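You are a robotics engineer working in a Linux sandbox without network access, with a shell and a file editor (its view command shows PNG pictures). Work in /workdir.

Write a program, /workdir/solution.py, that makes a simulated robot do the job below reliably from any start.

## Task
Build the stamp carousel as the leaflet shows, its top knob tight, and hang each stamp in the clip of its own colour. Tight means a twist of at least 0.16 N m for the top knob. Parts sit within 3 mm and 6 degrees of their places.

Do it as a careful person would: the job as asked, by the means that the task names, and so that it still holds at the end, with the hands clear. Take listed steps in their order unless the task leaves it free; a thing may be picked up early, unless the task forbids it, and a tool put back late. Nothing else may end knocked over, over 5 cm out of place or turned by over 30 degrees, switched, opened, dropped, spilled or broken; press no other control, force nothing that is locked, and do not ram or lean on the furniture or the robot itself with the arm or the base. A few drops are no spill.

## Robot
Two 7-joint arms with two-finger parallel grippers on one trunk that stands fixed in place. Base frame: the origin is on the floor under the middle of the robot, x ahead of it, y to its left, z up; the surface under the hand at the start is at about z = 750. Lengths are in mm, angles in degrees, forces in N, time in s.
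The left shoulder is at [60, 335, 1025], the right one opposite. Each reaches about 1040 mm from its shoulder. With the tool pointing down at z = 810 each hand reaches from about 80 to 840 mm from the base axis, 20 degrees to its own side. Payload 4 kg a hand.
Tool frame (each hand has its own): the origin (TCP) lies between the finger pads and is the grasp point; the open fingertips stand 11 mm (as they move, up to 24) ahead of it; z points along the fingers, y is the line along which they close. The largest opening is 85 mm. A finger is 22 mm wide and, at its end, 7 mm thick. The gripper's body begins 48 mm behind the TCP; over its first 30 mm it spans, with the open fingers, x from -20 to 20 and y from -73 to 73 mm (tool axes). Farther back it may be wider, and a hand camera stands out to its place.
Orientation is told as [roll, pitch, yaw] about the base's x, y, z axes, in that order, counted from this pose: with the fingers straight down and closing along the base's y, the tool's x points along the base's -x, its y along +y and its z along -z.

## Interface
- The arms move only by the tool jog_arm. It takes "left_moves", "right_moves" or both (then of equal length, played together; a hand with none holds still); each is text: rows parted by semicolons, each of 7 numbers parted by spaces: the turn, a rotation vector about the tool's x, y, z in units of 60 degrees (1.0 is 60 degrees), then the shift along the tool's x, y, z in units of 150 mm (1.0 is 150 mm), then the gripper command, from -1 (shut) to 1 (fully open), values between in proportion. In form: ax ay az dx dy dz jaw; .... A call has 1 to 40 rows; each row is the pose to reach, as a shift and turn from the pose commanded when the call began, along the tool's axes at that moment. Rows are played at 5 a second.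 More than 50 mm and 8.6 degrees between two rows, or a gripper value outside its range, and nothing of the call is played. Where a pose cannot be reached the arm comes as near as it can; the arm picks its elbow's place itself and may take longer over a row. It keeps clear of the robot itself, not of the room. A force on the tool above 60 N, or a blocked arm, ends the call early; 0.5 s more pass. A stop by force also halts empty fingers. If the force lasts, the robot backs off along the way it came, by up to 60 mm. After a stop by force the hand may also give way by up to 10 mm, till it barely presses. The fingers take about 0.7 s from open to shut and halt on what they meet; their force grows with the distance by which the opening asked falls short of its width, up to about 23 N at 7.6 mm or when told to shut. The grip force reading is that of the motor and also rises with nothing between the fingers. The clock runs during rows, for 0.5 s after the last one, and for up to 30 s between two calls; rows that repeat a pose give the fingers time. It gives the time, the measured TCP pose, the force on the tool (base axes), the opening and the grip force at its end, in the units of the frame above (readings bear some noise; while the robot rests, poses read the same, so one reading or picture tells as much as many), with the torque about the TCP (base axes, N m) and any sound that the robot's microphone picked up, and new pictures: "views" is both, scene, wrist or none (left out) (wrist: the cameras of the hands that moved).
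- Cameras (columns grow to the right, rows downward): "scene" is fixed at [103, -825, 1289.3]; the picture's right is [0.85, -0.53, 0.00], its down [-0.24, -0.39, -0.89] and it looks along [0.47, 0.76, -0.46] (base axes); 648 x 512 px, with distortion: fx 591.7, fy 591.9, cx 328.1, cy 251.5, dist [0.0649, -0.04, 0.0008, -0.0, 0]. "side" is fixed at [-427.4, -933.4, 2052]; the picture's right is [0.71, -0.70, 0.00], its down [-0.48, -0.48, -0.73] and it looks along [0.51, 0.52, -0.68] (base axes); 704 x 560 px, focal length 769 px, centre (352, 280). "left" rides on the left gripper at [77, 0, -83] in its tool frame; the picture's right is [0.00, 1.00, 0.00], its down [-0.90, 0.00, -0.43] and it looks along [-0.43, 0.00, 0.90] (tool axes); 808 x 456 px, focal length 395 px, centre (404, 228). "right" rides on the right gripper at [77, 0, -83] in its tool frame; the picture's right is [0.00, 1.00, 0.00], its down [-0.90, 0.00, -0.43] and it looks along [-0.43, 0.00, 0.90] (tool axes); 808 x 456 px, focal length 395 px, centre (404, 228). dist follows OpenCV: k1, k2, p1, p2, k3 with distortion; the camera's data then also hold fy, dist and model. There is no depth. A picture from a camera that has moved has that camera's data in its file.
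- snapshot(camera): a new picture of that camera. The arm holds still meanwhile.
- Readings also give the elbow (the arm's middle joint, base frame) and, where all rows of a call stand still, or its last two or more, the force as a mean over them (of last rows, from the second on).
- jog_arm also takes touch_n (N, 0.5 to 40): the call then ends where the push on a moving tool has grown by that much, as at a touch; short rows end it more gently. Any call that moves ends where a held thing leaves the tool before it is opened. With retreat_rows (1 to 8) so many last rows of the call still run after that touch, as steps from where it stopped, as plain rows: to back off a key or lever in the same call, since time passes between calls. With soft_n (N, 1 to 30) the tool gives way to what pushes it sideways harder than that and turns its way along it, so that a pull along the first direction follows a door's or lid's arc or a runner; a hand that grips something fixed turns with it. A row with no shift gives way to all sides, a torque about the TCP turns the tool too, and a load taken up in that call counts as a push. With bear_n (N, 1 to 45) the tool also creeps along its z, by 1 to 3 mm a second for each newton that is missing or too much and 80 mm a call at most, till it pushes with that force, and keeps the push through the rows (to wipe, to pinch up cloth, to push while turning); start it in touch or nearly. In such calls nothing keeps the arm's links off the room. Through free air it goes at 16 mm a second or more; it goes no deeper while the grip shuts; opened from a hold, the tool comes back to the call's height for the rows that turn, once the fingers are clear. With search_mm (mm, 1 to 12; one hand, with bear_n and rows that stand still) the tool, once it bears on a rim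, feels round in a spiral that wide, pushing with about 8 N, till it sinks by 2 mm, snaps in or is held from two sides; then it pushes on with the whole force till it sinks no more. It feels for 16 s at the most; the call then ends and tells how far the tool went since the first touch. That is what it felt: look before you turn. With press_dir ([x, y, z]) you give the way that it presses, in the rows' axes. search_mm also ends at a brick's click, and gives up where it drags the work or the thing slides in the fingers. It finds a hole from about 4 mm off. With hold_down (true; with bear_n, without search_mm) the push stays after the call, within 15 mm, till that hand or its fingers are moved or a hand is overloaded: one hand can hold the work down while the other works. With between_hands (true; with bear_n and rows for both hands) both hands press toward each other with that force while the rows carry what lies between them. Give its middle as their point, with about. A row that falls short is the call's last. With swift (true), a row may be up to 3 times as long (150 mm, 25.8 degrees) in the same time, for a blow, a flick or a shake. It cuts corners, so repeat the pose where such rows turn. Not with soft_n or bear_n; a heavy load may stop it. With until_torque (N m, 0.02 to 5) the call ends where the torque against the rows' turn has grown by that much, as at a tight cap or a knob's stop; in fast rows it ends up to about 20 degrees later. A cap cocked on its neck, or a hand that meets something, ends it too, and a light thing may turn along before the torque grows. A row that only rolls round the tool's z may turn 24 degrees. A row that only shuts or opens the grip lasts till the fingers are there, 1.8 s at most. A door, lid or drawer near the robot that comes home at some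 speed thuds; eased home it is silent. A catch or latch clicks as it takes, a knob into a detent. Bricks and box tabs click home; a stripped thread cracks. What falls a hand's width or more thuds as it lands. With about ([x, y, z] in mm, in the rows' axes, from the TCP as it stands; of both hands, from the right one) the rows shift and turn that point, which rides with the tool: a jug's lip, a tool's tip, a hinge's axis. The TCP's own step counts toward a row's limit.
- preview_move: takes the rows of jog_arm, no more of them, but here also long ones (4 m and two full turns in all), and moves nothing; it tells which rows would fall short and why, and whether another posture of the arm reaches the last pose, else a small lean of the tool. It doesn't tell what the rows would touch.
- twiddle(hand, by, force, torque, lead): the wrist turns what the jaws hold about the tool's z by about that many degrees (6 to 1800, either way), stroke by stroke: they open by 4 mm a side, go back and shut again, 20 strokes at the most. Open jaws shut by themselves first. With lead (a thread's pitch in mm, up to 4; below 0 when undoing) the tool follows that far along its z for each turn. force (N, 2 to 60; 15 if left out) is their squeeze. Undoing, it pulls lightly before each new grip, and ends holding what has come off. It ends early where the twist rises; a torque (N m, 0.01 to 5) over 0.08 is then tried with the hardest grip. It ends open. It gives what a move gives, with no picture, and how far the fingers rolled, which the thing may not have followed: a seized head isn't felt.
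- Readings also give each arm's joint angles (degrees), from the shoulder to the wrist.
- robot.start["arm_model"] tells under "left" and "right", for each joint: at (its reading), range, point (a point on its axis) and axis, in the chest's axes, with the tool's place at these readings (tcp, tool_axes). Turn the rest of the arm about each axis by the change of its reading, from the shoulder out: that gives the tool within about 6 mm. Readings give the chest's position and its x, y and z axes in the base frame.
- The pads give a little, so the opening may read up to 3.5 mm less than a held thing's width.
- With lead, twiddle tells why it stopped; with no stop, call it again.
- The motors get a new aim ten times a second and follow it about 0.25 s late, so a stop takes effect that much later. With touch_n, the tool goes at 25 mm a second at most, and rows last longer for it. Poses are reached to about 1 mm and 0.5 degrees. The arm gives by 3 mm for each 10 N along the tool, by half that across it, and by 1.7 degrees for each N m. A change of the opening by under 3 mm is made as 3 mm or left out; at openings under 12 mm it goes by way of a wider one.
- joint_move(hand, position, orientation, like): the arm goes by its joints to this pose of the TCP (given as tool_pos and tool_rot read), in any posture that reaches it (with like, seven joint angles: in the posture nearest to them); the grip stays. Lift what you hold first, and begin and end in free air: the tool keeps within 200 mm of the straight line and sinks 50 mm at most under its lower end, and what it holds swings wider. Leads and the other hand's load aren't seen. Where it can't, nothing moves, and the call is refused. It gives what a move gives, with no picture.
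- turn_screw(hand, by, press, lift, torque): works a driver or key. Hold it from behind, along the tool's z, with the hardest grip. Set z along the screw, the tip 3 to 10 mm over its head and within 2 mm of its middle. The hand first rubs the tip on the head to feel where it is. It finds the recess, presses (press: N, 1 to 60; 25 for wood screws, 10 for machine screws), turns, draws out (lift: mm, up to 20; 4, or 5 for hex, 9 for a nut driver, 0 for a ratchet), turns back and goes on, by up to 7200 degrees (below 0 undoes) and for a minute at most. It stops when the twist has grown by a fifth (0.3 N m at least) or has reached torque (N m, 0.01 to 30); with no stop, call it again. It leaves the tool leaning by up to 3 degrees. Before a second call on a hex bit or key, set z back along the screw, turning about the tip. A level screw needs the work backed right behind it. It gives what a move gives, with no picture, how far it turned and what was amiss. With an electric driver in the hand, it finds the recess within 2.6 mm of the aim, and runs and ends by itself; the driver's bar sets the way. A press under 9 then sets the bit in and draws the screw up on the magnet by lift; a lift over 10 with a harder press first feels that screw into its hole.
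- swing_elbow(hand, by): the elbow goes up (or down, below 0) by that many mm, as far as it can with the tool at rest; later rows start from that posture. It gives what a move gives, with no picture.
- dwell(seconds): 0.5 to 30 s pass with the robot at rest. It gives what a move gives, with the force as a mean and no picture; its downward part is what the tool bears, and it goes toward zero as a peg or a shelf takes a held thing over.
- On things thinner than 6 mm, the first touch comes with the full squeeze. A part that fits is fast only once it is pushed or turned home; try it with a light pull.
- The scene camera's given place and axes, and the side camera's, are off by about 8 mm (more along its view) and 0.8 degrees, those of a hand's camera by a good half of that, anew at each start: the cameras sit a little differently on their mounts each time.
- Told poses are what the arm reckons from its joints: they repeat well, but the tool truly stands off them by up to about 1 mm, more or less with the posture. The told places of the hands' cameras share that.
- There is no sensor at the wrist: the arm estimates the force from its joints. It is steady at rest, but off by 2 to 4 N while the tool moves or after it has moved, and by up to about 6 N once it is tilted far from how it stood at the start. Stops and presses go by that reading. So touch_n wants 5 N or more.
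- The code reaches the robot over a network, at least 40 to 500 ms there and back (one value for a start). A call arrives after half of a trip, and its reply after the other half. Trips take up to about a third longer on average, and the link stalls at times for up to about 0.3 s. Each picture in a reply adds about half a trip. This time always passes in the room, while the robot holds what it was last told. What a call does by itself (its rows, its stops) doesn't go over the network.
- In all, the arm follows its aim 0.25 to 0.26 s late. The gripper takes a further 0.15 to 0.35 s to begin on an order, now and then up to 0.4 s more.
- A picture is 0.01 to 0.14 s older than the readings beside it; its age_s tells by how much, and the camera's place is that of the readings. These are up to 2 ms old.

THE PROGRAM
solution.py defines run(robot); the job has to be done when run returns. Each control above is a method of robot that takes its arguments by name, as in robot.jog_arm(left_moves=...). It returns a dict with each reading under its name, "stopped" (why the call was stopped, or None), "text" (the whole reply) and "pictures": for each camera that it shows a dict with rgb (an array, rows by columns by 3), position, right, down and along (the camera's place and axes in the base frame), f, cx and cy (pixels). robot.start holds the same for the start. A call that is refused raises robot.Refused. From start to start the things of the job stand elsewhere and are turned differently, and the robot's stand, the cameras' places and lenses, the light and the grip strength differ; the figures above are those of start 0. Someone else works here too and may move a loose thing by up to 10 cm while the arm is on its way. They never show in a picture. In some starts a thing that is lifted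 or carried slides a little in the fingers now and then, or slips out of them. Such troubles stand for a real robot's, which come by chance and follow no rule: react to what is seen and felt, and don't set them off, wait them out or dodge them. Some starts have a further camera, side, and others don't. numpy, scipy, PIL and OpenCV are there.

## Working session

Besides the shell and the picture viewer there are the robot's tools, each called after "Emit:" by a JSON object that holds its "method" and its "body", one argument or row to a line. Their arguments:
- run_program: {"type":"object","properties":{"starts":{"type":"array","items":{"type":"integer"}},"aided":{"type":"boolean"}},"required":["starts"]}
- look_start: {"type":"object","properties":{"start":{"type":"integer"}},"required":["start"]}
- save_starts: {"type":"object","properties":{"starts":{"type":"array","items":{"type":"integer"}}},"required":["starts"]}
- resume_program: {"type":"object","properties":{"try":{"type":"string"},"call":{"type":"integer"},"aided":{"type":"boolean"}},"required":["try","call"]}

Start 0 reads:
time: 0.0
left_tool_pos: [479.3, 254.9, 1074.1]
left_tool_rot: [-0.1, -0.1, -0.1]
left_ft_force: [0.0, 0.0, 0.0]
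left_moment: [0.0, 0.0, 0.0]
left_grip_width: 85.1
left_gripper_force: 0.1
left_joint angles: [-5.0, 17.2, -20.7, 82.0, 6.0, 81.8, 164.3]
left_elbow: [181.1, 346.0, 1426.9]
right_tool_pos: [431.8, -158.9, 1092.8]
right_tool_rot: [0.0, -0.1, 0.0]
right_ft_force: [0.0, 0.0, 0.0]
right_moment: [0.0, 0.0, 0.0]
right_grip_width: 85.1
right_gripper_force: 0.1
right_joint angles: [-7.5, 18.3, -45.1, 81.5, 12.9, 85.4, 142.8]
right_elbow: [184.8, -353.7, 1426.1]
chest position: [-0.2, 0.2, 1024.7]
chest axes: [[1.0, 0.0, 0.0], [0.0, 1.0, 0.0], [0.0, 0.0, 1.0]]
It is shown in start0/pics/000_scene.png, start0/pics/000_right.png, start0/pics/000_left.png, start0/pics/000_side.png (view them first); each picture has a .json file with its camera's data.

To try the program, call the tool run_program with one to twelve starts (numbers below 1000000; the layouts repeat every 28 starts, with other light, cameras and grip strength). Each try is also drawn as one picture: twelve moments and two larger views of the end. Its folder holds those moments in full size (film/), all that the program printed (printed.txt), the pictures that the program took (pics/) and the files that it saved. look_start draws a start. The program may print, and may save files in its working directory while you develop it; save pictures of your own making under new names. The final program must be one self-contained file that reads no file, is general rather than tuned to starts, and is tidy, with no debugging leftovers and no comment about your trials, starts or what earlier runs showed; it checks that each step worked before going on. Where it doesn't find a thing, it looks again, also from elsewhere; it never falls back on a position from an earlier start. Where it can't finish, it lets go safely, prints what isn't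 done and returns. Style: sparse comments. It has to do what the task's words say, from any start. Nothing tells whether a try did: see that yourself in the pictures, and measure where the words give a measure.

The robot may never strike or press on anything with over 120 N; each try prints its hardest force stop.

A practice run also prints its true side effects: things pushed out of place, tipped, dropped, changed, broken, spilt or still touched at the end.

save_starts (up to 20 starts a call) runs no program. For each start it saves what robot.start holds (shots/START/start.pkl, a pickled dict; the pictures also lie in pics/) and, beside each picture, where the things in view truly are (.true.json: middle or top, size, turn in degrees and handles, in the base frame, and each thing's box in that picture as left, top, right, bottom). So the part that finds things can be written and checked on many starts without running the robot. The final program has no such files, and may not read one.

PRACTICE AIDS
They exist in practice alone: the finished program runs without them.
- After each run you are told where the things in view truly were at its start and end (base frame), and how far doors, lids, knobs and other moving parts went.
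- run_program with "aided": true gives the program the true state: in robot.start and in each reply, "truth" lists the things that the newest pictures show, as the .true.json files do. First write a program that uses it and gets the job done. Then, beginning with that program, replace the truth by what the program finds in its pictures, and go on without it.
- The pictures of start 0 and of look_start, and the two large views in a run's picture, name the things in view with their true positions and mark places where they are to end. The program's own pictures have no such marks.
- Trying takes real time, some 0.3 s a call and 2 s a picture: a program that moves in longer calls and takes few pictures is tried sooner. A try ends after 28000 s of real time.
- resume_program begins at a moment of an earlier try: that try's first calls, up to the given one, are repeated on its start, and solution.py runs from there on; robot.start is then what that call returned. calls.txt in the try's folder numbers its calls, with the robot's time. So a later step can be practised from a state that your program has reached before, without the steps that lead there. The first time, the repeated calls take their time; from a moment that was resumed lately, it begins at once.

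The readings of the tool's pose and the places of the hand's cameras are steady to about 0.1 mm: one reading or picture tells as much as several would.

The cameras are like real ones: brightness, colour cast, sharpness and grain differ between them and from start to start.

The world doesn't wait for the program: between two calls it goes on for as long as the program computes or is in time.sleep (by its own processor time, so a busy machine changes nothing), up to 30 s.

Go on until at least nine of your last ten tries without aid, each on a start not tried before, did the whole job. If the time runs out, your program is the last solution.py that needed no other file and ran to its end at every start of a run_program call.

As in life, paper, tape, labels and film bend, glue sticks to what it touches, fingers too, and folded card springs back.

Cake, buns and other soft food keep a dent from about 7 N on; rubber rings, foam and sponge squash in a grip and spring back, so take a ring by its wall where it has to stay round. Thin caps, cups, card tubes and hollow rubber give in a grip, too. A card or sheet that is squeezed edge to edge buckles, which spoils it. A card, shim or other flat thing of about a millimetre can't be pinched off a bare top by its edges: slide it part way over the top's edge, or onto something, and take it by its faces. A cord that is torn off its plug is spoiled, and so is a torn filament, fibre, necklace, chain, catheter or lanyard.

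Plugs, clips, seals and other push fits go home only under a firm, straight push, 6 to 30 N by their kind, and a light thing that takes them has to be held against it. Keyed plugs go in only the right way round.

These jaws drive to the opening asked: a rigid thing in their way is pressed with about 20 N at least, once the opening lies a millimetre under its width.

```bash
cd /workdir; ls -laR . | head -50; cat start0/pics/*.json; nproc; free -g; python3 -V
```

```text
.:
total 16
drwxr-xr-x  4 agent agent 4096 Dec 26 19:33 .
drwxr-xr-x 22 root  root  4096 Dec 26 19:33 ..
drwxr-xr-x  2 agent agent 4096 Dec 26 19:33 pics
drwxr-xr-x  3 agent agent 4096 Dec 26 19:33 start0

./pics:
total 8
drwxr-xr-x 2 agent agent 4096 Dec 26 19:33 .
drwxr-xr-x 4 agent agent 4096 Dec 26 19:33 ..

./start0:
total 12
drwxr-xr-x 3 agent agent 4096 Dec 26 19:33 .
drwxr-xr-x 4 agent agent 4096 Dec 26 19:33 ..
drwxr-xr-x 2 agent agent 4096 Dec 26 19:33 pics

./start0/pics:
total 2112
drwxr-xr-x 2 agent agent   4096 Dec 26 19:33 .
drwxr-xr-x 3 agent agent   4096 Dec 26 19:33 ..
-rw-r--r-- 1 agent agent    194 Jan  1  1970 000_left.json
-rw-r--r-- 1 agent agent 536838 Jan  1  1970 000_left.png
-rw-r--r-- 1 agent agent    196 Jan  1  1970 000_right.json
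-rw-r--r-- 1 agent agent 475055 Jan  1  1970 000_right.png
-rw-r--r-- 1 agent agent    270 Jan  1  1970 000_scene.json
-rw-r--r-- 1 agent agent 512005 Jan  1  1970 000_scene.png
-rw-r--r-- 1 agent agent    197 Jan  1  1970 000_side.json
-rw-r--r-- 1 agent agent 602134 Jan  1  1970 000_side.png
{"position": [402.9, 255.8, 1156.2], "right": [0.0001, 1.0, -0.0021], "down": [0.9016, 0.0008, 0.4325], "along": [0.4325, -0.0019, -0.9016], "f": 394.8, "cx": 404.0, "cy": 228.0, "age_s": 0.041}{"position": [355.1, -158.7, 1175.5], "right": [-0.0005, 1.0, -0.0008], "down": [0.9017, 0.0007, 0.4324], "along": [0.4324, -0.0004, -0.9017], "f": 394.8, "cx": 404.0, "cy": 228.0, "age_s": 0.031}{"position": [103.0, -825.0, 1289.3], "right": [0.8502, -0.5265, 0.0], "down": [-0.2396, -0.3869, -0.8905], "along": [0.4689, 0.757, -0.4551], "f": 591.7, "cx": 328.1, "cy": 251.5, "fy": 591.9, "dist": [0.0649, -0.04, 0.0008, -0.0, 0], "model": "radial", "age_s": 0.087}{"position": [-427.4, -933.4, 2052.0], "right": [0.7126, -0.7016, 0.0], "down": [-0.477, -0.4845, -0.7333], "along": [0.5145, 0.5225, -0.6799], "f": 769.3, "cx": 352.0, "cy": 280.0, "age_s": 0.052}2
               total        used        free      shared  buff/cache   available
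Mem:               3           0           3           0           0           3
Swap:              0           0           0
Python 3.13.15
```

View /workdir/start0/pics/000_scene.png

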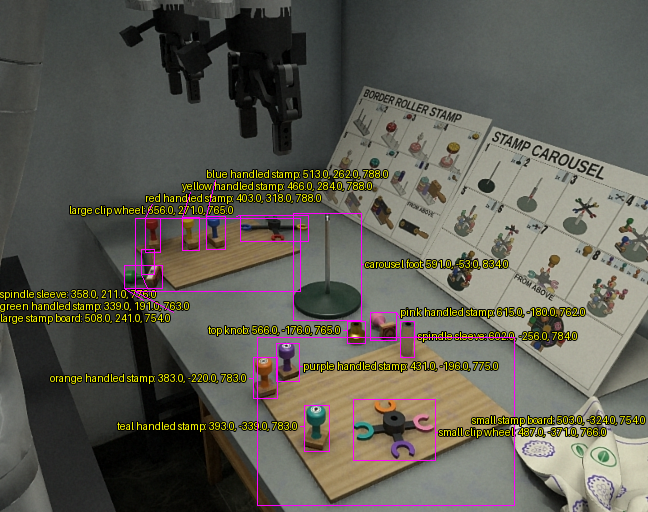

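View /workdir/start0/pics/000_right.png

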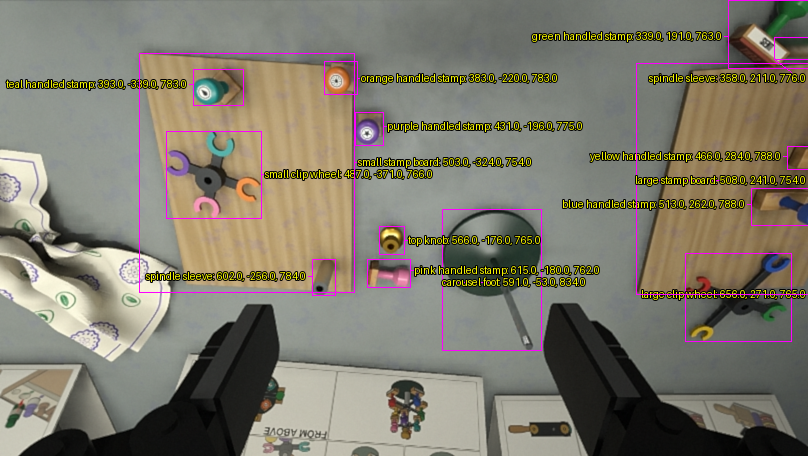

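View /workdir/start0/pics/000_left.png

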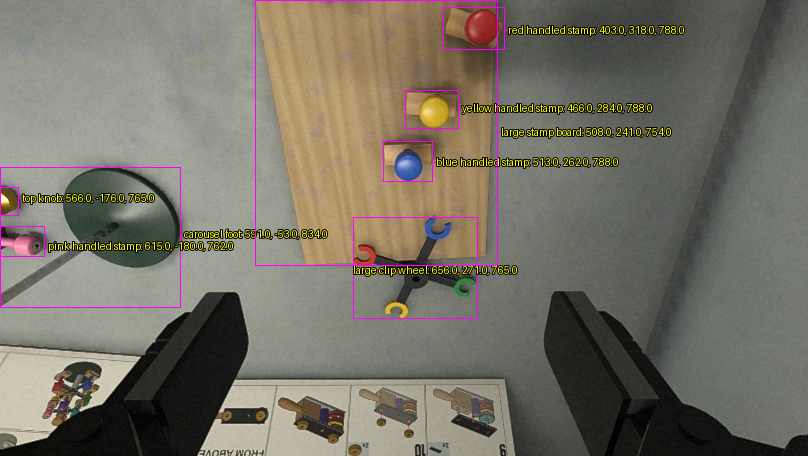

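View /workdir/start0/pics/000_side.png

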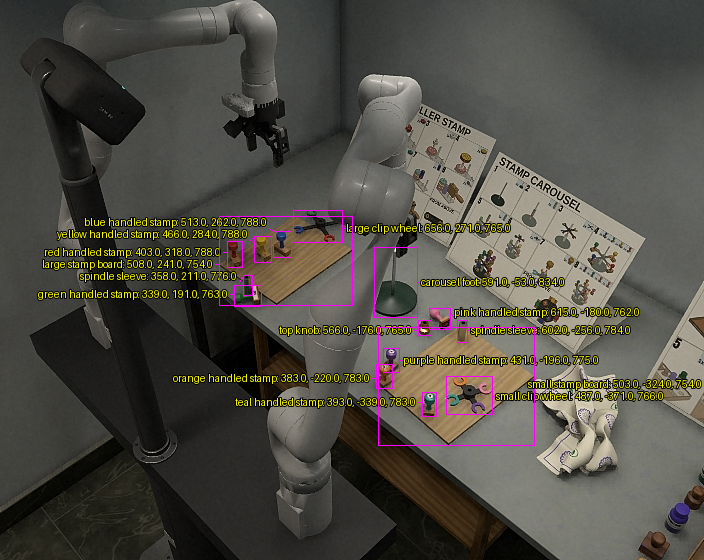

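Emit:
{"method": "save_starts", "body": {
  "starts": [0,1,2,3,4,5,6,7,8,9,10,11,12,13,14,15,16,17,18,19]
}}

```text
shots/0: start.pkl, pics/000_scene.true.json, pics/000_right.true.json, pics/000_left.true.json, pics/000_side.true.json
shots/1: start.pkl, pics/000_scene.true.json, pics/000_right.true.json, pics/000_left.true.json, pics/000_side.true.json
shots/2: start.pkl, pics/000_scene.true.json, pics/000_right.true.json, pics/000_left.true.json, pics/000_side.true.json
shots/3: start.pkl, pics/000_scene.true.json, pics/000_right.true.json, pics/000_left.true.json, pics/000_side.true.json
shots/4: start.pkl, pics/000_scene.true.json, pics/000_right.true.json, pics/000_left.true.json, pics/000_side.true.json
shots/5: start.pkl, pics/000_scene.true.json, pics/000_right.true.json, pics/000_left.true.json, pics/000_side.true.json
shots/6: start.pkl, pics/000_scene.true.json, pics/000_right.true.json, pics/000_left.true.json, pics/000_side.true.json
shots/7: start.pkl, pics/000_scene.true.json, pics/000_right.true.json, pics/000_left.true.json, pics/000_side.true.json
shots/8: start.pkl, pics/000_scene.true.json, pics/000_right.true.json, pics/000_left.true.json, pics/000_side.true.json
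shots/9: start.pkl, pics/000_scene.true.json, pics/000_right.true.json, pics/000_left.true.json, pics/000_side.true.json
shots/10: start.pkl, pics/000_scene.true.json, pics/000_right.true.json, pics/000_left.true.json, pics/000_side.true.json
shots/11: start.pkl, pics/000_scene.true.json, pics/000_right.true.json, pics/000_left.true.json, pics/000_side.true.json
shots/12: start.pkl, pics/000_scene.true.json, pics/000_right.true.json, pics/000_left.true.json, pics/000_side.true.json
shots/13: start.pkl, pics/000_scene.true.json, pics/000_right.true.json, pics/000_left.true.json, pics/000_side.true.json
shots/14: start.pkl, pics/000_scene.true.json, pics/000_right.true.json, pics/000_left.true.json, pics/000_side.true.json
shots/15: start.pkl, pics/000_scene.true.json, pics/000_right.true.json, pics/000_left.true.json, pics/000_side.true.json
shots/16: start.pkl, pics/000_scene.true.json, pics/000_right.true.json, pics/000_left.true.json, pics/000_side.true.json
shots/17: start.pkl, pics/000_scene.true.json, pics/000_right.true.json, pics/000_left.true.json, pics/000_side.true.json
shots/18: start.pkl, pics/000_scene.true.json, pics/000_right.true.json, pics/000_left.true.json, pics/000_side.true.json
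shots/19: start.pkl, pics/000_scene.true.json, pics/000_right.true.json, pics/000_left.true.json, pics/000_side.true.json
```

Emit:
{"method": "save_starts", "body": {
  "starts": [20,21,22,23,24,25,26,27]
}}

```text
shots/20: start.pkl, pics/000_scene.true.json, pics/000_right.true.json, pics/000_left.true.json, pics/000_side.true.json
shots/21: start.pkl, pics/000_scene.true.json, pics/000_right.true.json, pics/000_left.true.json, pics/000_side.true.json
shots/22: start.pkl, pics/000_scene.true.json, pics/000_right.true.json, pics/000_left.true.json, pics/000_side.true.json
shots/23: start.pkl, pics/000_scene.true.json, pics/000_right.true.json, pics/000_left.true.json, pics/000_side.true.json
shots/24: start.pkl, pics/000_scene.true.json, pics/000_right.true.json, pics/000_left.true.json, pics/000_side.true.json
shots/25: start.pkl, pics/000_scene.true.json, pics/000_right.true.json, pics/000_left.true.json, pics/000_side.true.json
shots/26: start.pkl, pics/000_scene.true.json, pics/000_right.true.json, pics/000_left.true.json, pics/000_side.true.json
shots/27: start.pkl, pics/000_scene.true.json, pics/000_right.true.json, pics/000_left.true.json, pics/000_side.true.json
```

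```bash
cd /workdir; ls shots/0 shots/0/pics; cat shots/0/pics/000_scene.true.json; echo; python3 -c "
import pickle
d=pickle.load(open('shots/0/start.pkl','rb'))
for k,v in d.items():
    if k=='pictures':
        for kk,vv in v.items(): print(kk,{a:(b.shape if a=='rgb' else b) for a,b in vv.items()})
    else: print(k,repr(v))
"; pip list 2>/dev/null
```

```text
shots/0:
pics
start.pkl

shots/0/pics:
000_left.json
000_left.png
000_left.true.json
000_right.json
000_right.png
000_right.true.json
000_scene.json
000_scene.png
000_scene.true.json
000_side.json
000_side.png
000_side.true.json
{"time_s": 0.0, "things": [{"name": "carousel foot", "centre": [591.0, -53.0, 834.0], "size": [120.0, 120.0, 168.0], "yaw": -104.0, "tilt": 0, "foot_top_z": [750.0, 917.0], "box": [293, 213, 361, 320]}, {"name": "spindle sleeve", "centre": [358.0, 211.0, 776.0], "size": [18.0, 18.0, 52.0], "yaw": -99.0, "tilt": 0, "foot_top_z": [750.0, 802.0], "box": [141, 249, 154, 274]}, {"name": "large clip wheel", "centre": [656.0, 271.0, 765.0], "size": [148.0, 148.0, 17.0], "yaw": -111.0, "tilt": 5, "foot_top_z": [748.0, 783.0], "box": [240, 215, 308, 241]}, {"name": "red handled stamp", "centre": [403.0, 318.0, 788.0], "size": [47.0, 25.0, 60.0], "yaw": -106.0, "tilt": 0, "foot_top_z": [758.0, 818.0], "box": [145, 218, 160, 252]}, {"name": "yellow handled stamp", "centre": [466.0, 284.0, 788.0], "size": [47.0, 25.0, 60.0], "yaw": -93.0, "tilt": 0, "foot_top_z": [758.0, 818.0], "box": [182, 217, 199, 250]}, {"name": "green handled stamp", "centre": [339.0, 191.0, 763.0], "size": [47.0, 25.0, 60.0], "yaw": 57.0, "tilt": 92, "foot_top_z": [747.0, 780.0], "box": [124, 265, 162, 288]}, {"name": "blue handled stamp", "centre": [513.0, 262.0, 788.0], "size": [47.0, 25.0, 60.0], "yaw": 92.0, "tilt": 0,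 "foot_top_z": [758.0, 818.0], "box": [206, 216, 225, 249]}, {"name": "spindle sleeve", "centre": [602.0, -256.0, 784.0], "size": [18.0, 18.0, 52.0], "yaw": 86.0, "tilt": 0, "foot_top_z": [758.0, 810.0], "box": [400, 321, 414, 357]}, {"name": "small clip wheel", "centre": [487.0, -371.0, 766.0], "size": [100.0, 100.0, 17.0], "yaw": -22.0, "tilt": 0, "foot_top_z": [758.0, 775.0], "box": [353, 399, 435, 460]}, {"name": "pink handled stamp", "centre": [615.0, -180.0, 762.0], "size": [25.0, 25.0, 51.0], "yaw": 169.0, "tilt": 92, "foot_top_z": [749.0, 775.0], "box": [370, 312, 396, 340]}, {"name": "orange handled stamp", "centre": [383.0, -220.0, 783.0], "size": [25.0, 25.0, 51.0], "yaw": 172.0, "tilt": 0, "foot_top_z": [758.0, 809.0], "box": [253, 357, 277, 398]}, {"name": "teal handled stamp", "centre": [393.0, -339.0, 783.0], "size": [25.0, 25.0, 51.0], "yaw": 130.0, "tilt": 0, "foot_top_z": [758.0, 809.0], "box": [304, 405, 329, 451]}, {"name": "purple handled stamp", "centre": [431.0, -196.0, 775.0], "size": [25.0, 25.0, 51.0], "yaw": -89.0, "tilt": 0, "foot_top_z": [750.0, 801.0], "box": [276, 343, 299, 381]}, {"name": "top knob", "centre": [566.0, -176.0, 765.0], "size": [30.0, 30.0, 29.0], "yaw": -19.0, "tilt": 180, "foot_top_z": [750.0, 779.0], "box": [347, 321, 365, 343]}, {"name": "large stamp board", "centre": [508.0, 241.0, 754.0], "size": [210.0, 270.0, 8.0], "yaw": -87.0, "tilt": 0, "foot_top_z": [750.0, 758.0], "box": [135, 218, 300, 291]}, {"name": "small stamp board", "centre": [503.0, -324.0, 754.0], "size": [210.0, 270.0, 8.0], "yaw": -94.0, "tilt": 0, "foot_top_z": [750.0, 758.0], "box": [257, 337, 514, 505]}]}
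stopped None
text 'time: 0.0\nleft_tool_pos: [479.3, 254.9, 1074.1]\nleft_tool_rot: [-0.1, -0.1, -0.1]\nleft_ft_force: [0.0, 0.0, 0.0]\nleft_moment: [0.0, 0.0, 0.0]\nleft_grip_width: 85.1\nleft_gripper_force: 0.1\nleft_joint angles: [-5.0, 17.2, -20.7, 82.0, 6.0, 81.8, 164.3]\nleft_elbow: [181.1, 346.0, 1426.9]\nright_tool_pos: [431.8, -158.9, 1092.8]\nright_tool_rot: [0.0, -0.1, 0.0]\nright_ft_force: [0.0, 0.0, 0.0]\nright_moment: [0.0, 0.0, 0.0]\nright_grip_width: 85.1\nright_gripper_force: 0.1\nright_joint angles: [-7.5, 18.3, -45.1, 81.5, 12.9, 85.4, 142.8]\nright_elbow: [184.8, -353.7, 1426.1]\nchest position: [-0.2, 0.2, 1024.7]\nchest axes: [[1.0, 0.0, 0.0], [0.0, 1.0, 0.0], [0.0, 0.0, 1.0]]'
time 0.0
left_tool_pos [479.3, 254.9, 1074.1]
left_tool_rot [-0.1, -0.1, -0.1]
left_ft_force [0.0, 0.0, 0.0]
left_moment [0.0, 0.0, 0.0]
left_grip_width 85.1
left_gripper_force 0.1
left_joint angles [-5.0, 17.2, -20.7, 82.0, 6.0, 81.8, 164.3]
left_elbow [181.1, 346.0, 1426.9]
right_tool_pos [431.8, -158.9, 1092.8]
right_tool_rot [0.0, -0.1, 0.0]
right_ft_force [0.0, 0.0, 0.0]
right_moment [0.0, 0.0, 0.0]
right_grip_width 85.1
right_gripper_force 0.1
right_joint angles [-7.5, 18.3, -45.1, 81.5, 12.9, 85.4, 142.8]
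right_elbow [184.8, -353.7, 1426.1]
chest position [-0.2, 0.2, 1024.7]
chest axes [[1.0, 0.0, 0.0], [0.0, 1.0, 0.0], [0.0, 0.0, 1.0]]
scene {'position': array([ 103. , -825. , 1289.3]), 'right': array([ 0.8502, -0.5265,  0.    ]), 'down': array([-0.2396, -0.3869, -0.8905]), 'along': array([ 0.4689,  0.757 , -0.4551]), 'f': 591.7, 'cx': 328.1, 'cy': 251.5, 'fy': 591.9, 'dist': array([ 0.0649, -0.04  ,  0.0008, -0.    ,  0.    ]), 'model': 'radial', 'age_s': 0.087, 'rgb': (512, 648, 3)}
right {'position': array([ 355.1, -158.7, 1175.5]), 'right': array([-5.e-04,  1.e+00, -8.e-04]), 'down': array([9.017e-01, 7.000e-04, 4.324e-01]), 'along': array([ 4.324e-01, -4.000e-04, -9.017e-01]), 'f': 394.8, 'cx': 404.0, 'cy': 228.0, 'age_s': 0.031, 'rgb': (456, 808, 3)}
left {'position': array([ 402.9,  255.8, 1156.2]), 'right': array([ 1.0e-04,  1.0e+00, -2.1e-03]), 'down': array([9.016e-01, 8.000e-04, 4.325e-01]), 'along': array([ 0.4325, -0.0019, -0.9016]), 'f': 394.8, 'cx': 404.0, 'cy': 228.0, 'age_s': 0.041, 'rgb': (456, 808, 3)}
side {'position': array([-427.4, -933.4, 2052. ]), 'right': array([ 0.7126, -0.7016,  0.    ]), 'down': array([-0.477 , -0.4845, -0.7333]), 'along': array([ 0.5145,  0.5225, -0.6799]), 'f': 769.3, 'cx': 352.0, 'cy': 280.0, 'age_s': 0.052, 'rgb': (560, 704, 3)}
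arm_model {'left': {'at': [-5.0, 17.2, -20.73, 82.04, 6.03, 81.78, 164.33], 'range': [[-175.0, 175.0], [-126.0, 126.0], [-175.0, 175.0], [2.0, 145.0], [-175.0, 175.0], [-117.0, 117.0], [-175.0, 175.0]], 'point': [[60.0, 330.0, -128.4], [59.5, 335.4, 0.0], [120.9, 347.1, 201.0], [181.3, 346.4, 402.6], [378.2, 284.3, 373.8], [479.1, 255.7, 358.8], [479.3, 255.3, 191.3]], 'axis': [[0.0, 0.0, -1.0], [-0.0871, 0.9962, 0.0], [0.2945, 0.0257, 0.9553], [0.2555, 0.9611, -0.1047], [0.9528, -0.2687, -0.1415], [0.2713, 0.9625, -0.0007], [0.0013, -0.0011, -1.0]], 'slides': [False, False, False, False, False, False, False], 'tcp': [479.5, 255.1, 49.3], 'tool_axes': [[-1.0, 0.0012, -0.0013], [0.0012, 1.0, -0.0011], [0.0013, -0.0011, -1.0]]}, 'right': {'at': [-7.49, 18.25, -45.11, 81.55, 12.89, 85.41, 142.79], 'range': [[-175.0, 175.0], [-126.0, 126.0], [-175.0, 175.0], [2.0, 145.0], [-175.0, 175.0], [-117.0, 117.0], [-175.0, 175.0]], 'point': [[60.0, -330.0, -128.4], [59.3, -335.3, 0.0], [123.8, -350.2, 199.8], [185.5, -353.8, 401.0], [347.4, -223.2, 385.9], [431.4, -159.3, 377.6], [431.5, -159.1, 210.1]], 'axis': [[0.0, 0.0, 1.0], [0.1304, 0.9915, 0.0], [-0.3106, 0.0408, -0.9497], [-0.5751, 0.7874, 0.2219], [-0.7943, -0.6024, 0.0791], [-0.6043, 0.7968, -0.0006], [-0.0011, -0.0001, 1.0]], 'slides': [False, False, False, False, False, False, False], 'tcp': [431.6, -159.1, 68.1], 'tool_axes': [[-1.0, 0.0005, -0.0011], [0.0005, 1.0, 0.0002], [0.0011, 0.0001, -1.0]]}}
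```

```bash
cd /workdir; python3 -c "
import json,glob,pickle
for s in range(28):
    th={}
    d=pickle.load(open(f'shots/{s}/start.pkl','rb'))
    for f in glob.glob(f'shots/{s}/pics/*.true.json'):
        for t in json.load(open(f))['things']:
            th[(t['name'],tuple(t['centre']))]=t
    print('START',s,list(d['pictures']),d['left_tool_pos'],d['right_tool_pos'],d['chest position'],d['pictures']['scene']['position'])
    for k in sorted(th):
        t=th[k]
        print('   ',t['name'],t['centre'],t['size'],t['yaw'],t['tilt'],t['foot_top_z'], {a:b for a,b in t.items() if a not in ('name','centre','size','yaw','tilt','foot_top_z','box')} or '')
" > all_truth.txt; head -150 all_truth.txt; grep START all_truth.txt
```

```text
START 0 ['scene', 'right', 'left', 'side'] [479.3, 254.9, 1074.1] [431.8, -158.9, 1092.8] [-0.2, 0.2, 1024.7] [ 103.  -825.  1289.3]
    blue handled stamp [513.0, 262.0, 788.0] [47.0, 25.0, 60.0] 92.0 0 [758.0, 818.0] 
    carousel foot [591.0, -53.0, 834.0] [120.0, 120.0, 168.0] -104.0 0 [750.0, 917.0] 
    green handled stamp [339.0, 191.0, 763.0] [47.0, 25.0, 60.0] 57.0 92 [747.0, 780.0] 
    large clip wheel [656.0, 271.0, 765.0] [148.0, 148.0, 17.0] -111.0 5 [748.0, 783.0] 
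    large stamp board [508.0, 241.0, 754.0] [210.0, 270.0, 8.0] -87.0 0 [750.0, 758.0] 
    orange handled stamp [383.0, -220.0, 783.0] [25.0, 25.0, 51.0] 172.0 0 [758.0, 809.0] 
    pink handled stamp [615.0, -180.0, 762.0] [25.0, 25.0, 51.0] 169.0 92 [749.0, 775.0] 
    purple handled stamp [431.0, -196.0, 775.0] [25.0, 25.0, 51.0] -89.0 0 [750.0, 801.0] 
    red handled stamp [403.0, 318.0, 788.0] [47.0, 25.0, 60.0] -106.0 0 [758.0, 818.0] 
    small clip wheel [487.0, -371.0, 766.0] [100.0, 100.0, 17.0] -22.0 0 [758.0, 775.0] 
    small stamp board [503.0, -324.0, 754.0] [210.0, 270.0, 8.0] -94.0 0 [750.0, 758.0] 
    spindle sleeve [358.0, 211.0, 776.0] [18.0, 18.0, 52.0] -99.0 0 [750.0, 802.0] 
    spindle sleeve [602.0, -256.0, 784.0] [18.0, 18.0, 52.0] 86.0 0 [758.0, 810.0] 
    teal handled stamp [393.0, -339.0, 783.0] [25.0, 25.0, 51.0] 130.0 0 [758.0, 809.0] 
    top knob [566.0, -176.0, 765.0] [30.0, 30.0, 29.0] -19.0 180 [750.0, 779.0] 
    yellow handled stamp [466.0, 284.0, 788.0] [47.0, 25.0, 60.0] -93.0 0 [758.0, 818.0] 
START 1 ['scene', 'right', 'left', 'side'] [480.7, 253.8, 1030.9] [444.8, -113.8, 1058.6] [0.0, -0.0, 1025.0] [ 380.9 -875.9 1279. ]
    blue handled stamp [466.0, 253.0, 788.0] [47.0, 25.0, 60.0] -90.0 0 [758.0, 818.0] 
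    carousel foot [509.0, 22.0, 834.0] [120.0, 120.0, 168.0] 120.0 0 [750.0, 917.0] 
    green handled stamp [392.0, 215.0, 788.0] [47.0, 25.0, 60.0] -68.0 0 [758.0, 818.0] 
    large clip wheel [616.0, 359.0, 766.0] [148.0, 148.0, 17.0] 162.0 0 [758.0, 775.0] 
    large stamp board [504.0, 300.0, 754.0] [210.0, 270.0, 8.0] -88.0 0 [750.0, 758.0] 
    orange handled stamp [379.0, -356.0, 783.0] [25.0, 25.0, 51.0] -78.0 0 [758.0, 809.0] 
    pink handled stamp [496.0, -140.0, 775.0] [25.0, 25.0, 51.0] 92.0 0 [750.0, 801.0] 
    purple handled stamp [397.0, -106.0, 762.0] [25.0, 25.0, 51.0] 97.0 92 [749.0, 775.0] 
    red handled stamp [374.0, 341.0, 788.0] [47.0, 25.0, 60.0] 144.0 0 [758.0, 818.0] 
    small clip wheel [632.0, -266.0, 766.0] [100.0, 100.0, 17.0] -7.0 0 [758.0, 775.0] 
    small stamp board [503.0, -258.0, 754.0] [210.0, 270.0, 8.0] -90.0 0 [750.0, 758.0] 
    spindle sleeve [453.0, 158.0, 776.0] [18.0, 18.0, 52.0] 19.0 0 [750.0, 802.0] 
    spindle sleeve [455.0, -178.0, 784.0] [18.0, 18.0, 52.0] -83.0 0 [758.0, 810.0] 
    teal handled stamp [388.0, -277.0, 783.0] [25.0, 25.0, 51.0] 112.0 0 [758.0, 809.0] 
    top knob [518.0, -325.0, 772.0] [30.0, 30.0, 29.0] 127.0 0 [758.0, 787.0] 
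    yellow handled stamp [462.0, 343.0, 788.0] [47.0, 25.0, 60.0] -94.0 0 [758.0, 818.0] 
START 2 ['scene', 'right', 'left', 'side'] [441.9, 125.5, 1094.4] [406.7, -213.9, 1096.5] [-0.1, 0.0, 1024.7] [ -167.5 -1182.2  1422.4]
    blue handled stamp [441.0, 230.0, 788.0] [47.0, 25.0, 60.0] 83.0 0 [758.0, 818.0] 
    carousel foot [418.0, -6.0, 834.0] [120.0, 120.0, 168.0] -81.0 0 [750.0, 917.0] 
    green handled stamp [317.0, 140.0, 784.0] [47.0, 25.0, 60.0] -100.0 13 [749.0, 819.0] 
    large clip wheel [549.0, 360.0, 765.0] [148.0, 148.0, 17.0] -165.0 5 [749.0, 781.0] 
    large stamp board [409.0, 276.0, 754.0] [210.0, 270.0, 8.0] -83.0 0 [750.0, 758.0] 
    orange handled stamp [475.0, -120.0, 762.0] [25.0, 25.0, 51.0] 89.0 92 [749.0, 775.0] 
    pink handled stamp [293.0, -369.0, 783.0] [25.0, 25.0, 51.0] -123.0 0 [758.0, 809.0] 
    purple handled stamp [389.0, -268.0, 783.0] [25.0, 25.0, 51.0] -36.0 0 [758.0, 809.0] 
    red handled stamp [327.0, 248.0, 788.0] [47.0, 25.0, 60.0] 28.0 0 [758.0, 818.0] 
    small clip wheel [506.0, -328.0, 766.0] [100.0, 100.0, 17.0] -73.0 0 [758.0, 775.0] 
    small stamp board [405.0, -265.0, 754.0] [210.0, 270.0, 8.0] -90.0 0 [750.0, 758.0] 
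    spindle sleeve [349.0, 320.0, 784.0] [18.0, 18.0, 52.0] -3.0 0 [758.0, 810.0] 
    spindle sleeve [433.0, -144.0, 776.0] [18.0, 18.0, 52.0] -137.0 0 [750.0, 802.0] 
    teal handled stamp [300.0, -289.0, 783.0] [25.0, 25.0, 51.0] -32.0 0 [758.0, 809.0] 
    top knob [267.0, -148.0, 764.0] [30.0, 30.0, 29.0] 142.0 0 [750.0, 779.0] 
    yellow handled stamp [406.0, 295.0, 788.0] [47.0, 25.0, 60.0] -145.0 0 [758.0, 818.0] 
START 3 ['scene', 'right', 'left', 'side'] [493.8, 227.1, 1043.7] [434.7, -147.6, 1074.0] [-0.0, 0.1, 1024.8] [  219.6 -1266.6  1211.8]
    blue handled stamp [547.0, 110.0, 762.0] [47.0, 25.0, 60.0] -13.0 87 [748.0, 776.0] 
    carousel foot [462.0, 19.0, 834.0] [120.0, 120.0, 168.0] 14.0 0 [750.0, 917.0] 
    green handled stamp [427.0, 297.0, 788.0] [47.0, 25.0, 60.0] 40.0 0 [758.0, 818.0] 
    large clip wheel [588.0, 323.0, 766.0] [148.0, 148.0, 17.0] -7.0 5 [749.0, 782.0] 
    large stamp board [443.0, 256.0, 754.0] [210.0, 270.0, 8.0] -90.0 0 [750.0, 758.0] 
    orange handled stamp [331.0, -200.0, 783.0] [25.0, 25.0, 51.0] -68.0 0 [758.0, 809.0] 
    pink handled stamp [367.0, -247.0, 783.0] [25.0, 25.0, 51.0] 14.0 0 [758.0, 809.0] 
    purple handled stamp [583.0, -194.0, 783.0] [25.0, 25.0, 51.0] 77.0 0 [758.0, 809.0] 
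    red handled stamp [336.0, 331.0, 788.0] [47.0, 25.0, 60.0] 90.0 0 [758.0, 818.0] 
    small clip wheel [514.0, -293.0, 766.0] [100.0, 100.0, 17.0] -46.0 0 [758.0, 775.0] 
    small stamp board [450.0, -267.0, 754.0] [210.0, 270.0, 8.0] -91.0 0 [750.0, 758.0] 
    spindle sleeve [426.0, -165.0, 784.0] [18.0, 18.0, 52.0] -93.0 0 [758.0, 810.0] 
    spindle sleeve [491.0, 117.0, 758.0] [18.0, 18.0, 52.0] -3.0 90 [747.0, 770.0] 
    teal handled stamp [310.0, -115.0, 762.0] [25.0, 25.0, 51.0] 106.0 92 [749.0, 775.0] 
    top knob [309.0, -387.0, 764.0] [30.0, 30.0, 29.0] 18.0 0 [750.0, 779.0] 
    yellow handled stamp [424.0, 354.0, 788.0] [47.0, 25.0, 60.0] -166.0 0 [758.0, 818.0] 
START 4 ['scene', 'right', 'left', 'side'] [524.8, 139.1, 1001.7] [522.4, -257.8, 997.0] [-0.0, -0.0, 1024.8] [ 151.1 -879.3 1198.1]
    blue handled stamp [537.0, 114.0, 785.0] [47.0, 25.0, 60.0] -58.0 13 [749.0, 820.0] 
    carousel foot [518.0, -79.0, 834.0] [120.0, 120.0, 168.0] 110.0 0 [750.0, 917.0] 
    green handled stamp [450.0, 297.0, 788.0] [47.0, 25.0, 60.0] -42.0 0 [758.0, 818.0] 
    large clip wheel [593.0, 319.0, 766.0] [148.0, 148.0, 17.0] 66.0 0 [758.0, 775.0] 
    large stamp board [476.0, 232.0, 754.0] [210.0, 270.0, 8.0] -85.0 0 [750.0, 758.0] 
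    orange handled stamp [357.0, -409.0, 783.0] [25.0, 25.0, 51.0] -86.0 0 [758.0, 809.0] 
    pink handled stamp [628.0, -221.0, 762.0] [25.0, 25.0, 51.0] 8.0 92 [749.0, 775.0] 
    purple handled stamp [335.0, -286.0, 783.0] [25.0, 25.0, 51.0] 151.0 0 [758.0, 809.0] 
    red handled stamp [294.0, 305.0, 762.0] [47.0, 25.0, 60.0] -105.0 87 [748.0, 776.0] 
    small clip wheel [462.0, -374.0, 766.0] [100.0, 100.0, 17.0] 87.0 0 [758.0, 775.0] 
    small stamp board [458.0, -331.0, 754.0] [210.0, 270.0, 8.0] -88.0 0 [750.0, 758.0] 
    spindle sleeve [313.0, -191.0, 776.0] [18.0, 18.0, 52.0] -135.0 0 [750.0, 802.0] 
    spindle sleeve [577.0, 165.0, 784.0] [18.0, 18.0, 52.0] 95.0 0 [758.0, 810.0] 
    teal handled stamp [326.0, -356.0, 783.0] [25.0, 25.0, 51.0] -74.0 0 [758.0, 809.0] 
    top knob [571.0, -319.0, 772.0] [30.0, 30.0, 29.0] 151.0 0 [758.0, 787.0] 
    yellow handled stamp [464.0, 193.0, 788.0] [47.0, 25.0, 60.0] -157.0 0 [758.0, 818.0] 
START 5 ['scene', 'right', 'left', 'side'] [542.6, 32.6, 1083.7] [506.4, -376.3, 1049.8] [0.0, -0.0, 1024.8] [ -120.7 -1325.8  1128.9]
    blue handled stamp [528.0, 122.0, 788.0] [47.0, 25.0, 60.0] 147.0 0 [758.0, 818.0] 
    carousel foot [503.0, -77.0, 834.0] [120.0, 120.0, 168.0] -133.0 0 [750.0, 917.0] 
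    green handled stamp [290.0, 174.0, 788.0] [47.0, 25.0, 60.0] -105.0 0 [758.0, 818.0] 
    large clip wheel [510.0, 265.0, 766.0] [148.0, 148.0, 17.0] 175.0 0 [758.0, 775.0] 
    leaflet [773.0, -376.0, 883.0] [420.0, 193.0, 265.0] -96.0 0 [750.0, 1015.0] 
    orange handled stamp [263.0, -329.0, 783.0] [25.0, 25.0, 51.0] -160.0 0 [758.0, 809.0] 
    pink handled stamp [390.0, -417.0, 783.0] [25.0, 25.0, 51.0] -81.0 0 [758.0, 809.0] 
    purple handled stamp [263.0, -503.0, 762.0] [25.0, 25.0, 51.0] 178.0 92 [749.0, 775.0] 
    red handled stamp [235.0, 37.0, 762.0] [47.0, 25.0, 60.0] 157.0 87 [748.0, 776.0] 
    small clip wheel [493.0, -380.0, 766.0] [100.0, 100.0, 17.0] 157.0 0 [758.0, 775.0] 
    small stamp board [373.0, -352.0, 754.0] [210.0, 270.0, 8.0] -89.0 0 [750.0, 758.0] 
    spindle sleeve [468.0, 47.0, 776.0] [18.0, 18.0, 52.0] -2.0 0 [750.0, 802.0] 
    spindle sleeve [537.0, -243.0, 776.0] [18.0, 18.0, 52.0] -129.0 0 [750.0, 802.0] 
    teal handled stamp [365.0, -356.0, 783.0] [25.0, 25.0, 51.0] 82.0 0 [758.0, 809.0] 
    top knob [487.0, -254.0, 772.0] [30.0, 30.0, 29.0] -89.0 0 [758.0, 787.0] 
    yellow handled stamp [245.0, 241.0, 784.0] [47.0, 25.0, 60.0] -150.0 13 [749.0, 820.0] 
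START 6 ['scene', 'right', 'left', 'side'] [480.1, 253.8, 1022.5] [433.6, -154.6, 1049.3] [0.1, 0.1, 1024.8] [  89.  -858.8 1184.1]
    blue handled stamp [372.0, 373.0, 762.0] [47.0, 25.0, 60.0] 169.0 87 [748.0, 776.0] 
    carousel foot [450.0, 9.0, 834.0] [120.0, 120.0, 168.0] -179.0 0 [750.0, 917.0] 
    green handled stamp [309.0, 156.0, 780.0] [47.0, 25.0, 60.0] -20.0 0 [750.0, 810.0] 
    large clip wheel [594.0, 199.0, 766.0] [148.0, 148.0, 17.0] -128.0 0 [758.0, 775.0] 
    large stamp board [474.0, 239.0, 754.0] [210.0, 270.0, 8.0] -77.0 0 [750.0, 758.0] 
    orange handled stamp [358.0, -138.0, 762.0] [25.0, 25.0, 51.0] 115.0 92 [749.0, 775.0] 
    pink handled stamp [428.0, -203.0, 783.0] [25.0, 25.0, 51.0] 171.0 0 [758.0, 809.0] 
    purple handled stamp [335.0, -352.0, 783.0] [25.0, 25.0, 51.0] -145.0 0 [758.0, 809.0] 
    red handled stamp [394.0, 179.0, 788.0] [47.0, 25.0, 60.0] -122.0 0 [758.0, 818.0] 
    small clip wheel [503.0, -323.0, 766.0] [100.0, 100.0, 17.0] 162.0 0 [758.0, 775.0] 
    small stamp board [450.0, -282.0, 754.0] [210.0, 270.0, 8.0] -91.0 0 [750.0, 758.0] 
    spindle sleeve [303.0, 229.0, 758.0] [18.0, 18.0, 52.0] 102.0 90 [747.0, 770.0] 
    spindle sleeve [484.0, -149.0, 776.0] [18.0, 18.0, 52.0] -9.0 0 [750.0, 802.0] 
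    teal handled stamp [387.0, -282.0, 783.0] [25.0, 25.0, 51.0] -47.0 0 [758.0, 809.0] 
    top knob [609.0, -170.0, 764.0] [30.0, 30.0, 29.0] -92.0 0 [750.0, 779.0] 
    yellow handled stamp [462.0, 320.0, 788.0] [47.0, 25.0, 60.0] 139.0 0 [758.0, 818.0] 
START 7 ['scene', 'right', 'left', 'side'] [472.8, 267.8, 1072.0] [519.0, -161.9, 1028.2] [0.1, -0.1, 1025.0] [ 147.2 -888.8 1125.3]
    blue handled stamp [376.0, 270.0, 784.0] [47.0, 25.0, 60.0] 146.0 11 [749.0, 818.0] 
    carousel foot [566.0, 30.0, 834.0] [120.0, 120.0, 168.0] -15.0 0 [750.0, 917.0] 
    green handled stamp [541.0, 108.0, 767.0] [47.0, 25.0, 60.0] -160.0 76 [747.0, 786.0] 
    large clip wheel [582.0, 354.0, 766.0] [148.0, 148.0, 17.0] 38.0 0 [758.0, 775.0] 
    large stamp board [536.0, 263.0, 754.0] [210.0, 270.0, 8.0] -86.0 0 [750.0, 758.0] 
    orange handled stamp [490.0, -167.0, 783.0] [25.0, 25.0, 51.0] -68.0 0 [758.0, 809.0] 
    pink handled stamp [456.0, -221.0, 783.0] [25.0, 25.0, 51.0] 13.0 0 [758.0, 809.0] 
    purple handled stamp [417.0, -159.0, 783.0] [25.0, 25.0, 51.0] -64.0 0 [758.0, 809.0] 
    red handled stamp [438.0, 135.0, 785.0] [47.0, 25.0, 60.0] -57.0 14 [749.0, 821.0] 
    small clip wheel [446.0, -326.0, 766.0] [100.0, 100.0, 17.0] -150.0 0 [758.0, 775.0] 
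    small stamp board [551.0, -232.0, 754.0] [210.0, 270.0, 8.0] -76.0 0 [750.0, 758.0] 
    spindle sleeve [358.0, -166.0, 776.0] [18.0, 18.0, 52.0] 118.0 0 [750.0, 802.0] 
    spindle sleeve [630.0, 166.0, 784.0] [18.0, 18.0, 52.0] 97.0 0 [758.0, 810.0] 
    teal handled stamp [573.0, -146.0, 783.0] [25.0, 25.0, 51.0] -85.0 0 [758.0, 809.0] 
    top knob [636.0, -145.0, 772.0] [30.0, 30.0, 29.0] 158.0 0 [758.0, 787.0] 
    yellow handled stamp [393.0, 403.0, 762.0] [47.0, 25.0, 60.0] -171.0 87 [748.0, 776.0] 
START 8 ['scene', 'right', 'left', 'side'] [412.7, 201.8, 1078.4] [512.7, -179.7, 1003.1] [0.1, -0.0, 1024.6] [  103.7 -1131.7  1171.9]
    blue handled stamp [427.0, 255.0, 788.0] [47.0, 25.0, 60.0] 36.0 0 [758.0, 818.0] 
    carousel foot [584.0, 42.0, 834.0] [120.0, 120.0, 168.0] 100.0 0 [750.0, 917.0] 
    green handled stamp [453.0, 331.0, 788.0] [47.0, 25.0, 60.0] 52.0 0 [758.0, 818.0] 
    large clip wheel [629.0, 397.0, 766.0] [148.0, 148.0, 17.0] -79.0 0 [758.0, 775.0] 
    large stamp board [558.0, 339.0, 754.0] [210.0, 270.0, 8.0] -96.0 0 [750.0, 758.0] 
    orange handled stamp [530.0, -250.0, 783.0] [25.0, 25.0, 51.0] 174.0 0 [758.0, 809.0] 
    pink handled stamp [581.0, -91.0, 775.0] [25.0, 25.0, 51.0] 172.0 0 [750.0, 801.0] 
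    purple handled stamp [388.0, -313.0, 783.0] [25.0, 25.0, 51.0] 59.0 0 [758.0, 809.0] 
    red handled stamp [504.0, 411.0, 788.0] [47.0, 25.0, 60.0] -98.0 0 [758.0, 818.0] 
    small clip wheel [647.0, -261.0, 766.0] [100.0, 100.0, 17.0] 41.0 0 [758.0, 775.0] 
    small stamp board [518.0, -218.0, 754.0] [210.0, 270.0, 8.0] -90.0 0 [750.0, 758.0] 
    spindle sleeve [481.0, -181.0, 784.0] [18.0, 18.0, 52.0] 155.0 0 [758.0, 810.0] 
    spindle sleeve [586.0, 194.0, 758.0] [18.0, 18.0, 52.0] 174.0 90 [747.0, 770.0] 
START 0 ['scene', 'right', 'left', 'side'] [479.3, 254.9, 1074.1] [431.8, -158.9, 1092.8] [-0.2, 0.2, 1024.7] [ 103.  -825.  1289.3]
START 1 ['scene', 'right', 'left', 'side'] [480.7, 253.8, 1030.9] [444.8, -113.8, 1058.6] [0.0, -0.0, 1025.0] [ 380.9 -875.9 1279. ]
START 2 ['scene', 'right', 'left', 'side'] [441.9, 125.5, 1094.4] [406.7, -213.9, 1096.5] [-0.1, 0.0, 1024.7] [ -167.5 -1182.2  1422.4]
START 3 ['scene', 'right', 'left', 'side'] [493.8, 227.1, 1043.7] [434.7, -147.6, 1074.0] [-0.0, 0.1, 1024.8] [  219.6 -1266.6  1211.8]
START 4 ['scene', 'right', 'left', 'side'] [524.8, 139.1, 1001.7] [522.4, -257.8, 997.0] [-0.0, -0.0, 1024.8] [ 151.1 -879.3 1198.1]
START 5 ['scene', 'right', 'left', 'side'] [542.6, 32.6, 1083.7] [506.4, -376.3, 1049.8] [0.0, -0.0, 1024.8] [ -120.7 -1325.8  1128.9]
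START 6 ['scene', 'right', 'left', 'side'] [480.1, 253.8, 1022.5] [433.6, -154.6, 1049.3] [0.1, 0.1, 1024.8] [  89.  -858.8 1184.1]
START 7 ['scene', 'right', 'left', 'side'] [472.8, 267.8, 1072.0] [519.0, -161.9, 1028.2] [0.1, -0.1, 1025.0] [ 147.2 -888.8 1125.3]
START 8 ['scene', 'right', 'left', 'side'] [412.7, 201.8, 1078.4] [512.7, -179.7, 1003.1] [0.1, -0.0, 1024.6] [  103.7 -1131.7  1171.9]
START 9 ['scene', 'right', 'left', 'side'] [427.4, 169.5, 1081.0] [469.5, -273.6, 1062.4] [-0.0, -0.1, 1024.6] [   11.1 -1307.7  1248.9]
START 10 ['scene', 'right', 'left', 'side'] [447.6, 105.1, 1098.4] [490.6, -234.1, 1019.4] [0.1, -0.0, 1024.9] [  557.5 -1031.9  1082.7]
START 11 ['scene', 'right', 'left', 'side'] [488.6, 237.4, 1040.5] [435.3, -146.7, 1060.3] [-0.0, -0.1, 1024.9] [ 148.7 -930.8 1296. ]
START 12 ['scene', 'right', 'left', 'side'] [413.3, 201.6, 1086.2] [434.1, -150.9, 1069.9] [-0.2, 0.2, 1025.0] [ 201.1 -922.7 1164.5]
START 13 ['scene', 'right', 'left', 'side'] [434.6, 151.3, 1093.1] [502.6, -207.9, 1051.8] [0.1, 0.0, 1024.9] [ 178.5 -911.1 1255.9]
START 14 ['scene', 'right', 'left', 'side'] [456.2, 55.9, 997.4] [490.1, -390.6, 997.1] [0.0, -0.1, 1024.7] [  312.7 -1038.4  1095.5]
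START 15 ['scene', 'right', 'left', 'side'] [438.4, 139.4, 1057.5] [505.1, -200.8, 997.0] [0.0, -0.1, 1024.7] [  265.2 -1029.7  1115.2]
START 16 ['scene', 'right', 'left', 'side'] [503.6, 205.0, 1016.2] [507.0, -196.2, 1003.3] [-0.0, 0.2, 1024.7] [  189.7 -1200.7  1341.1]
START 17 ['scene', 'right', 'left', 'side'] [542.0, 35.4, 1084.3] [497.8, -381.6, 1040.0] [-0.1, 0.1, 1024.9] [  348.4 -1044.3  1144.3]Traceback (most recent call last):
  File "<string>", line 12, in <module>
    print('   ',t['name'],t['centre'],t['size'],t['yaw'],t['tilt'],t['foot_top_z'], {a:b for a,b in t.items() if a not in ('name','centre','size','yaw','tilt','foot_top_z','box')} or '')
                                      ~^^^^^^^^
KeyError: 'size'
```

```bash
cd /workdir; mkdir -p tmp; python3 -c "
import pickle,cv2,numpy as np
ims=[]
for s in range(28):
    d=pickle.load(open(f'shots/{s}/start.pkl','rb'))
    im=d['pictures']['scene']['rgb'].copy()
    cv2.putText(im,str(s),(10,30),0,1,(255,255,0),2)
    ims.append(cv2.resize(im,(648,512)))
for k in range(0,28,6):
    g=ims[k:k+6]
    while len(g)<6: g.append(g[0]*0)
    cv2.imwrite(f'tmp/scenes{k}.png',np.vstack([np.hstack(g[:3]),np.hstack(g[3:])])[...,::-1])
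"
```

```text
(no output)
```

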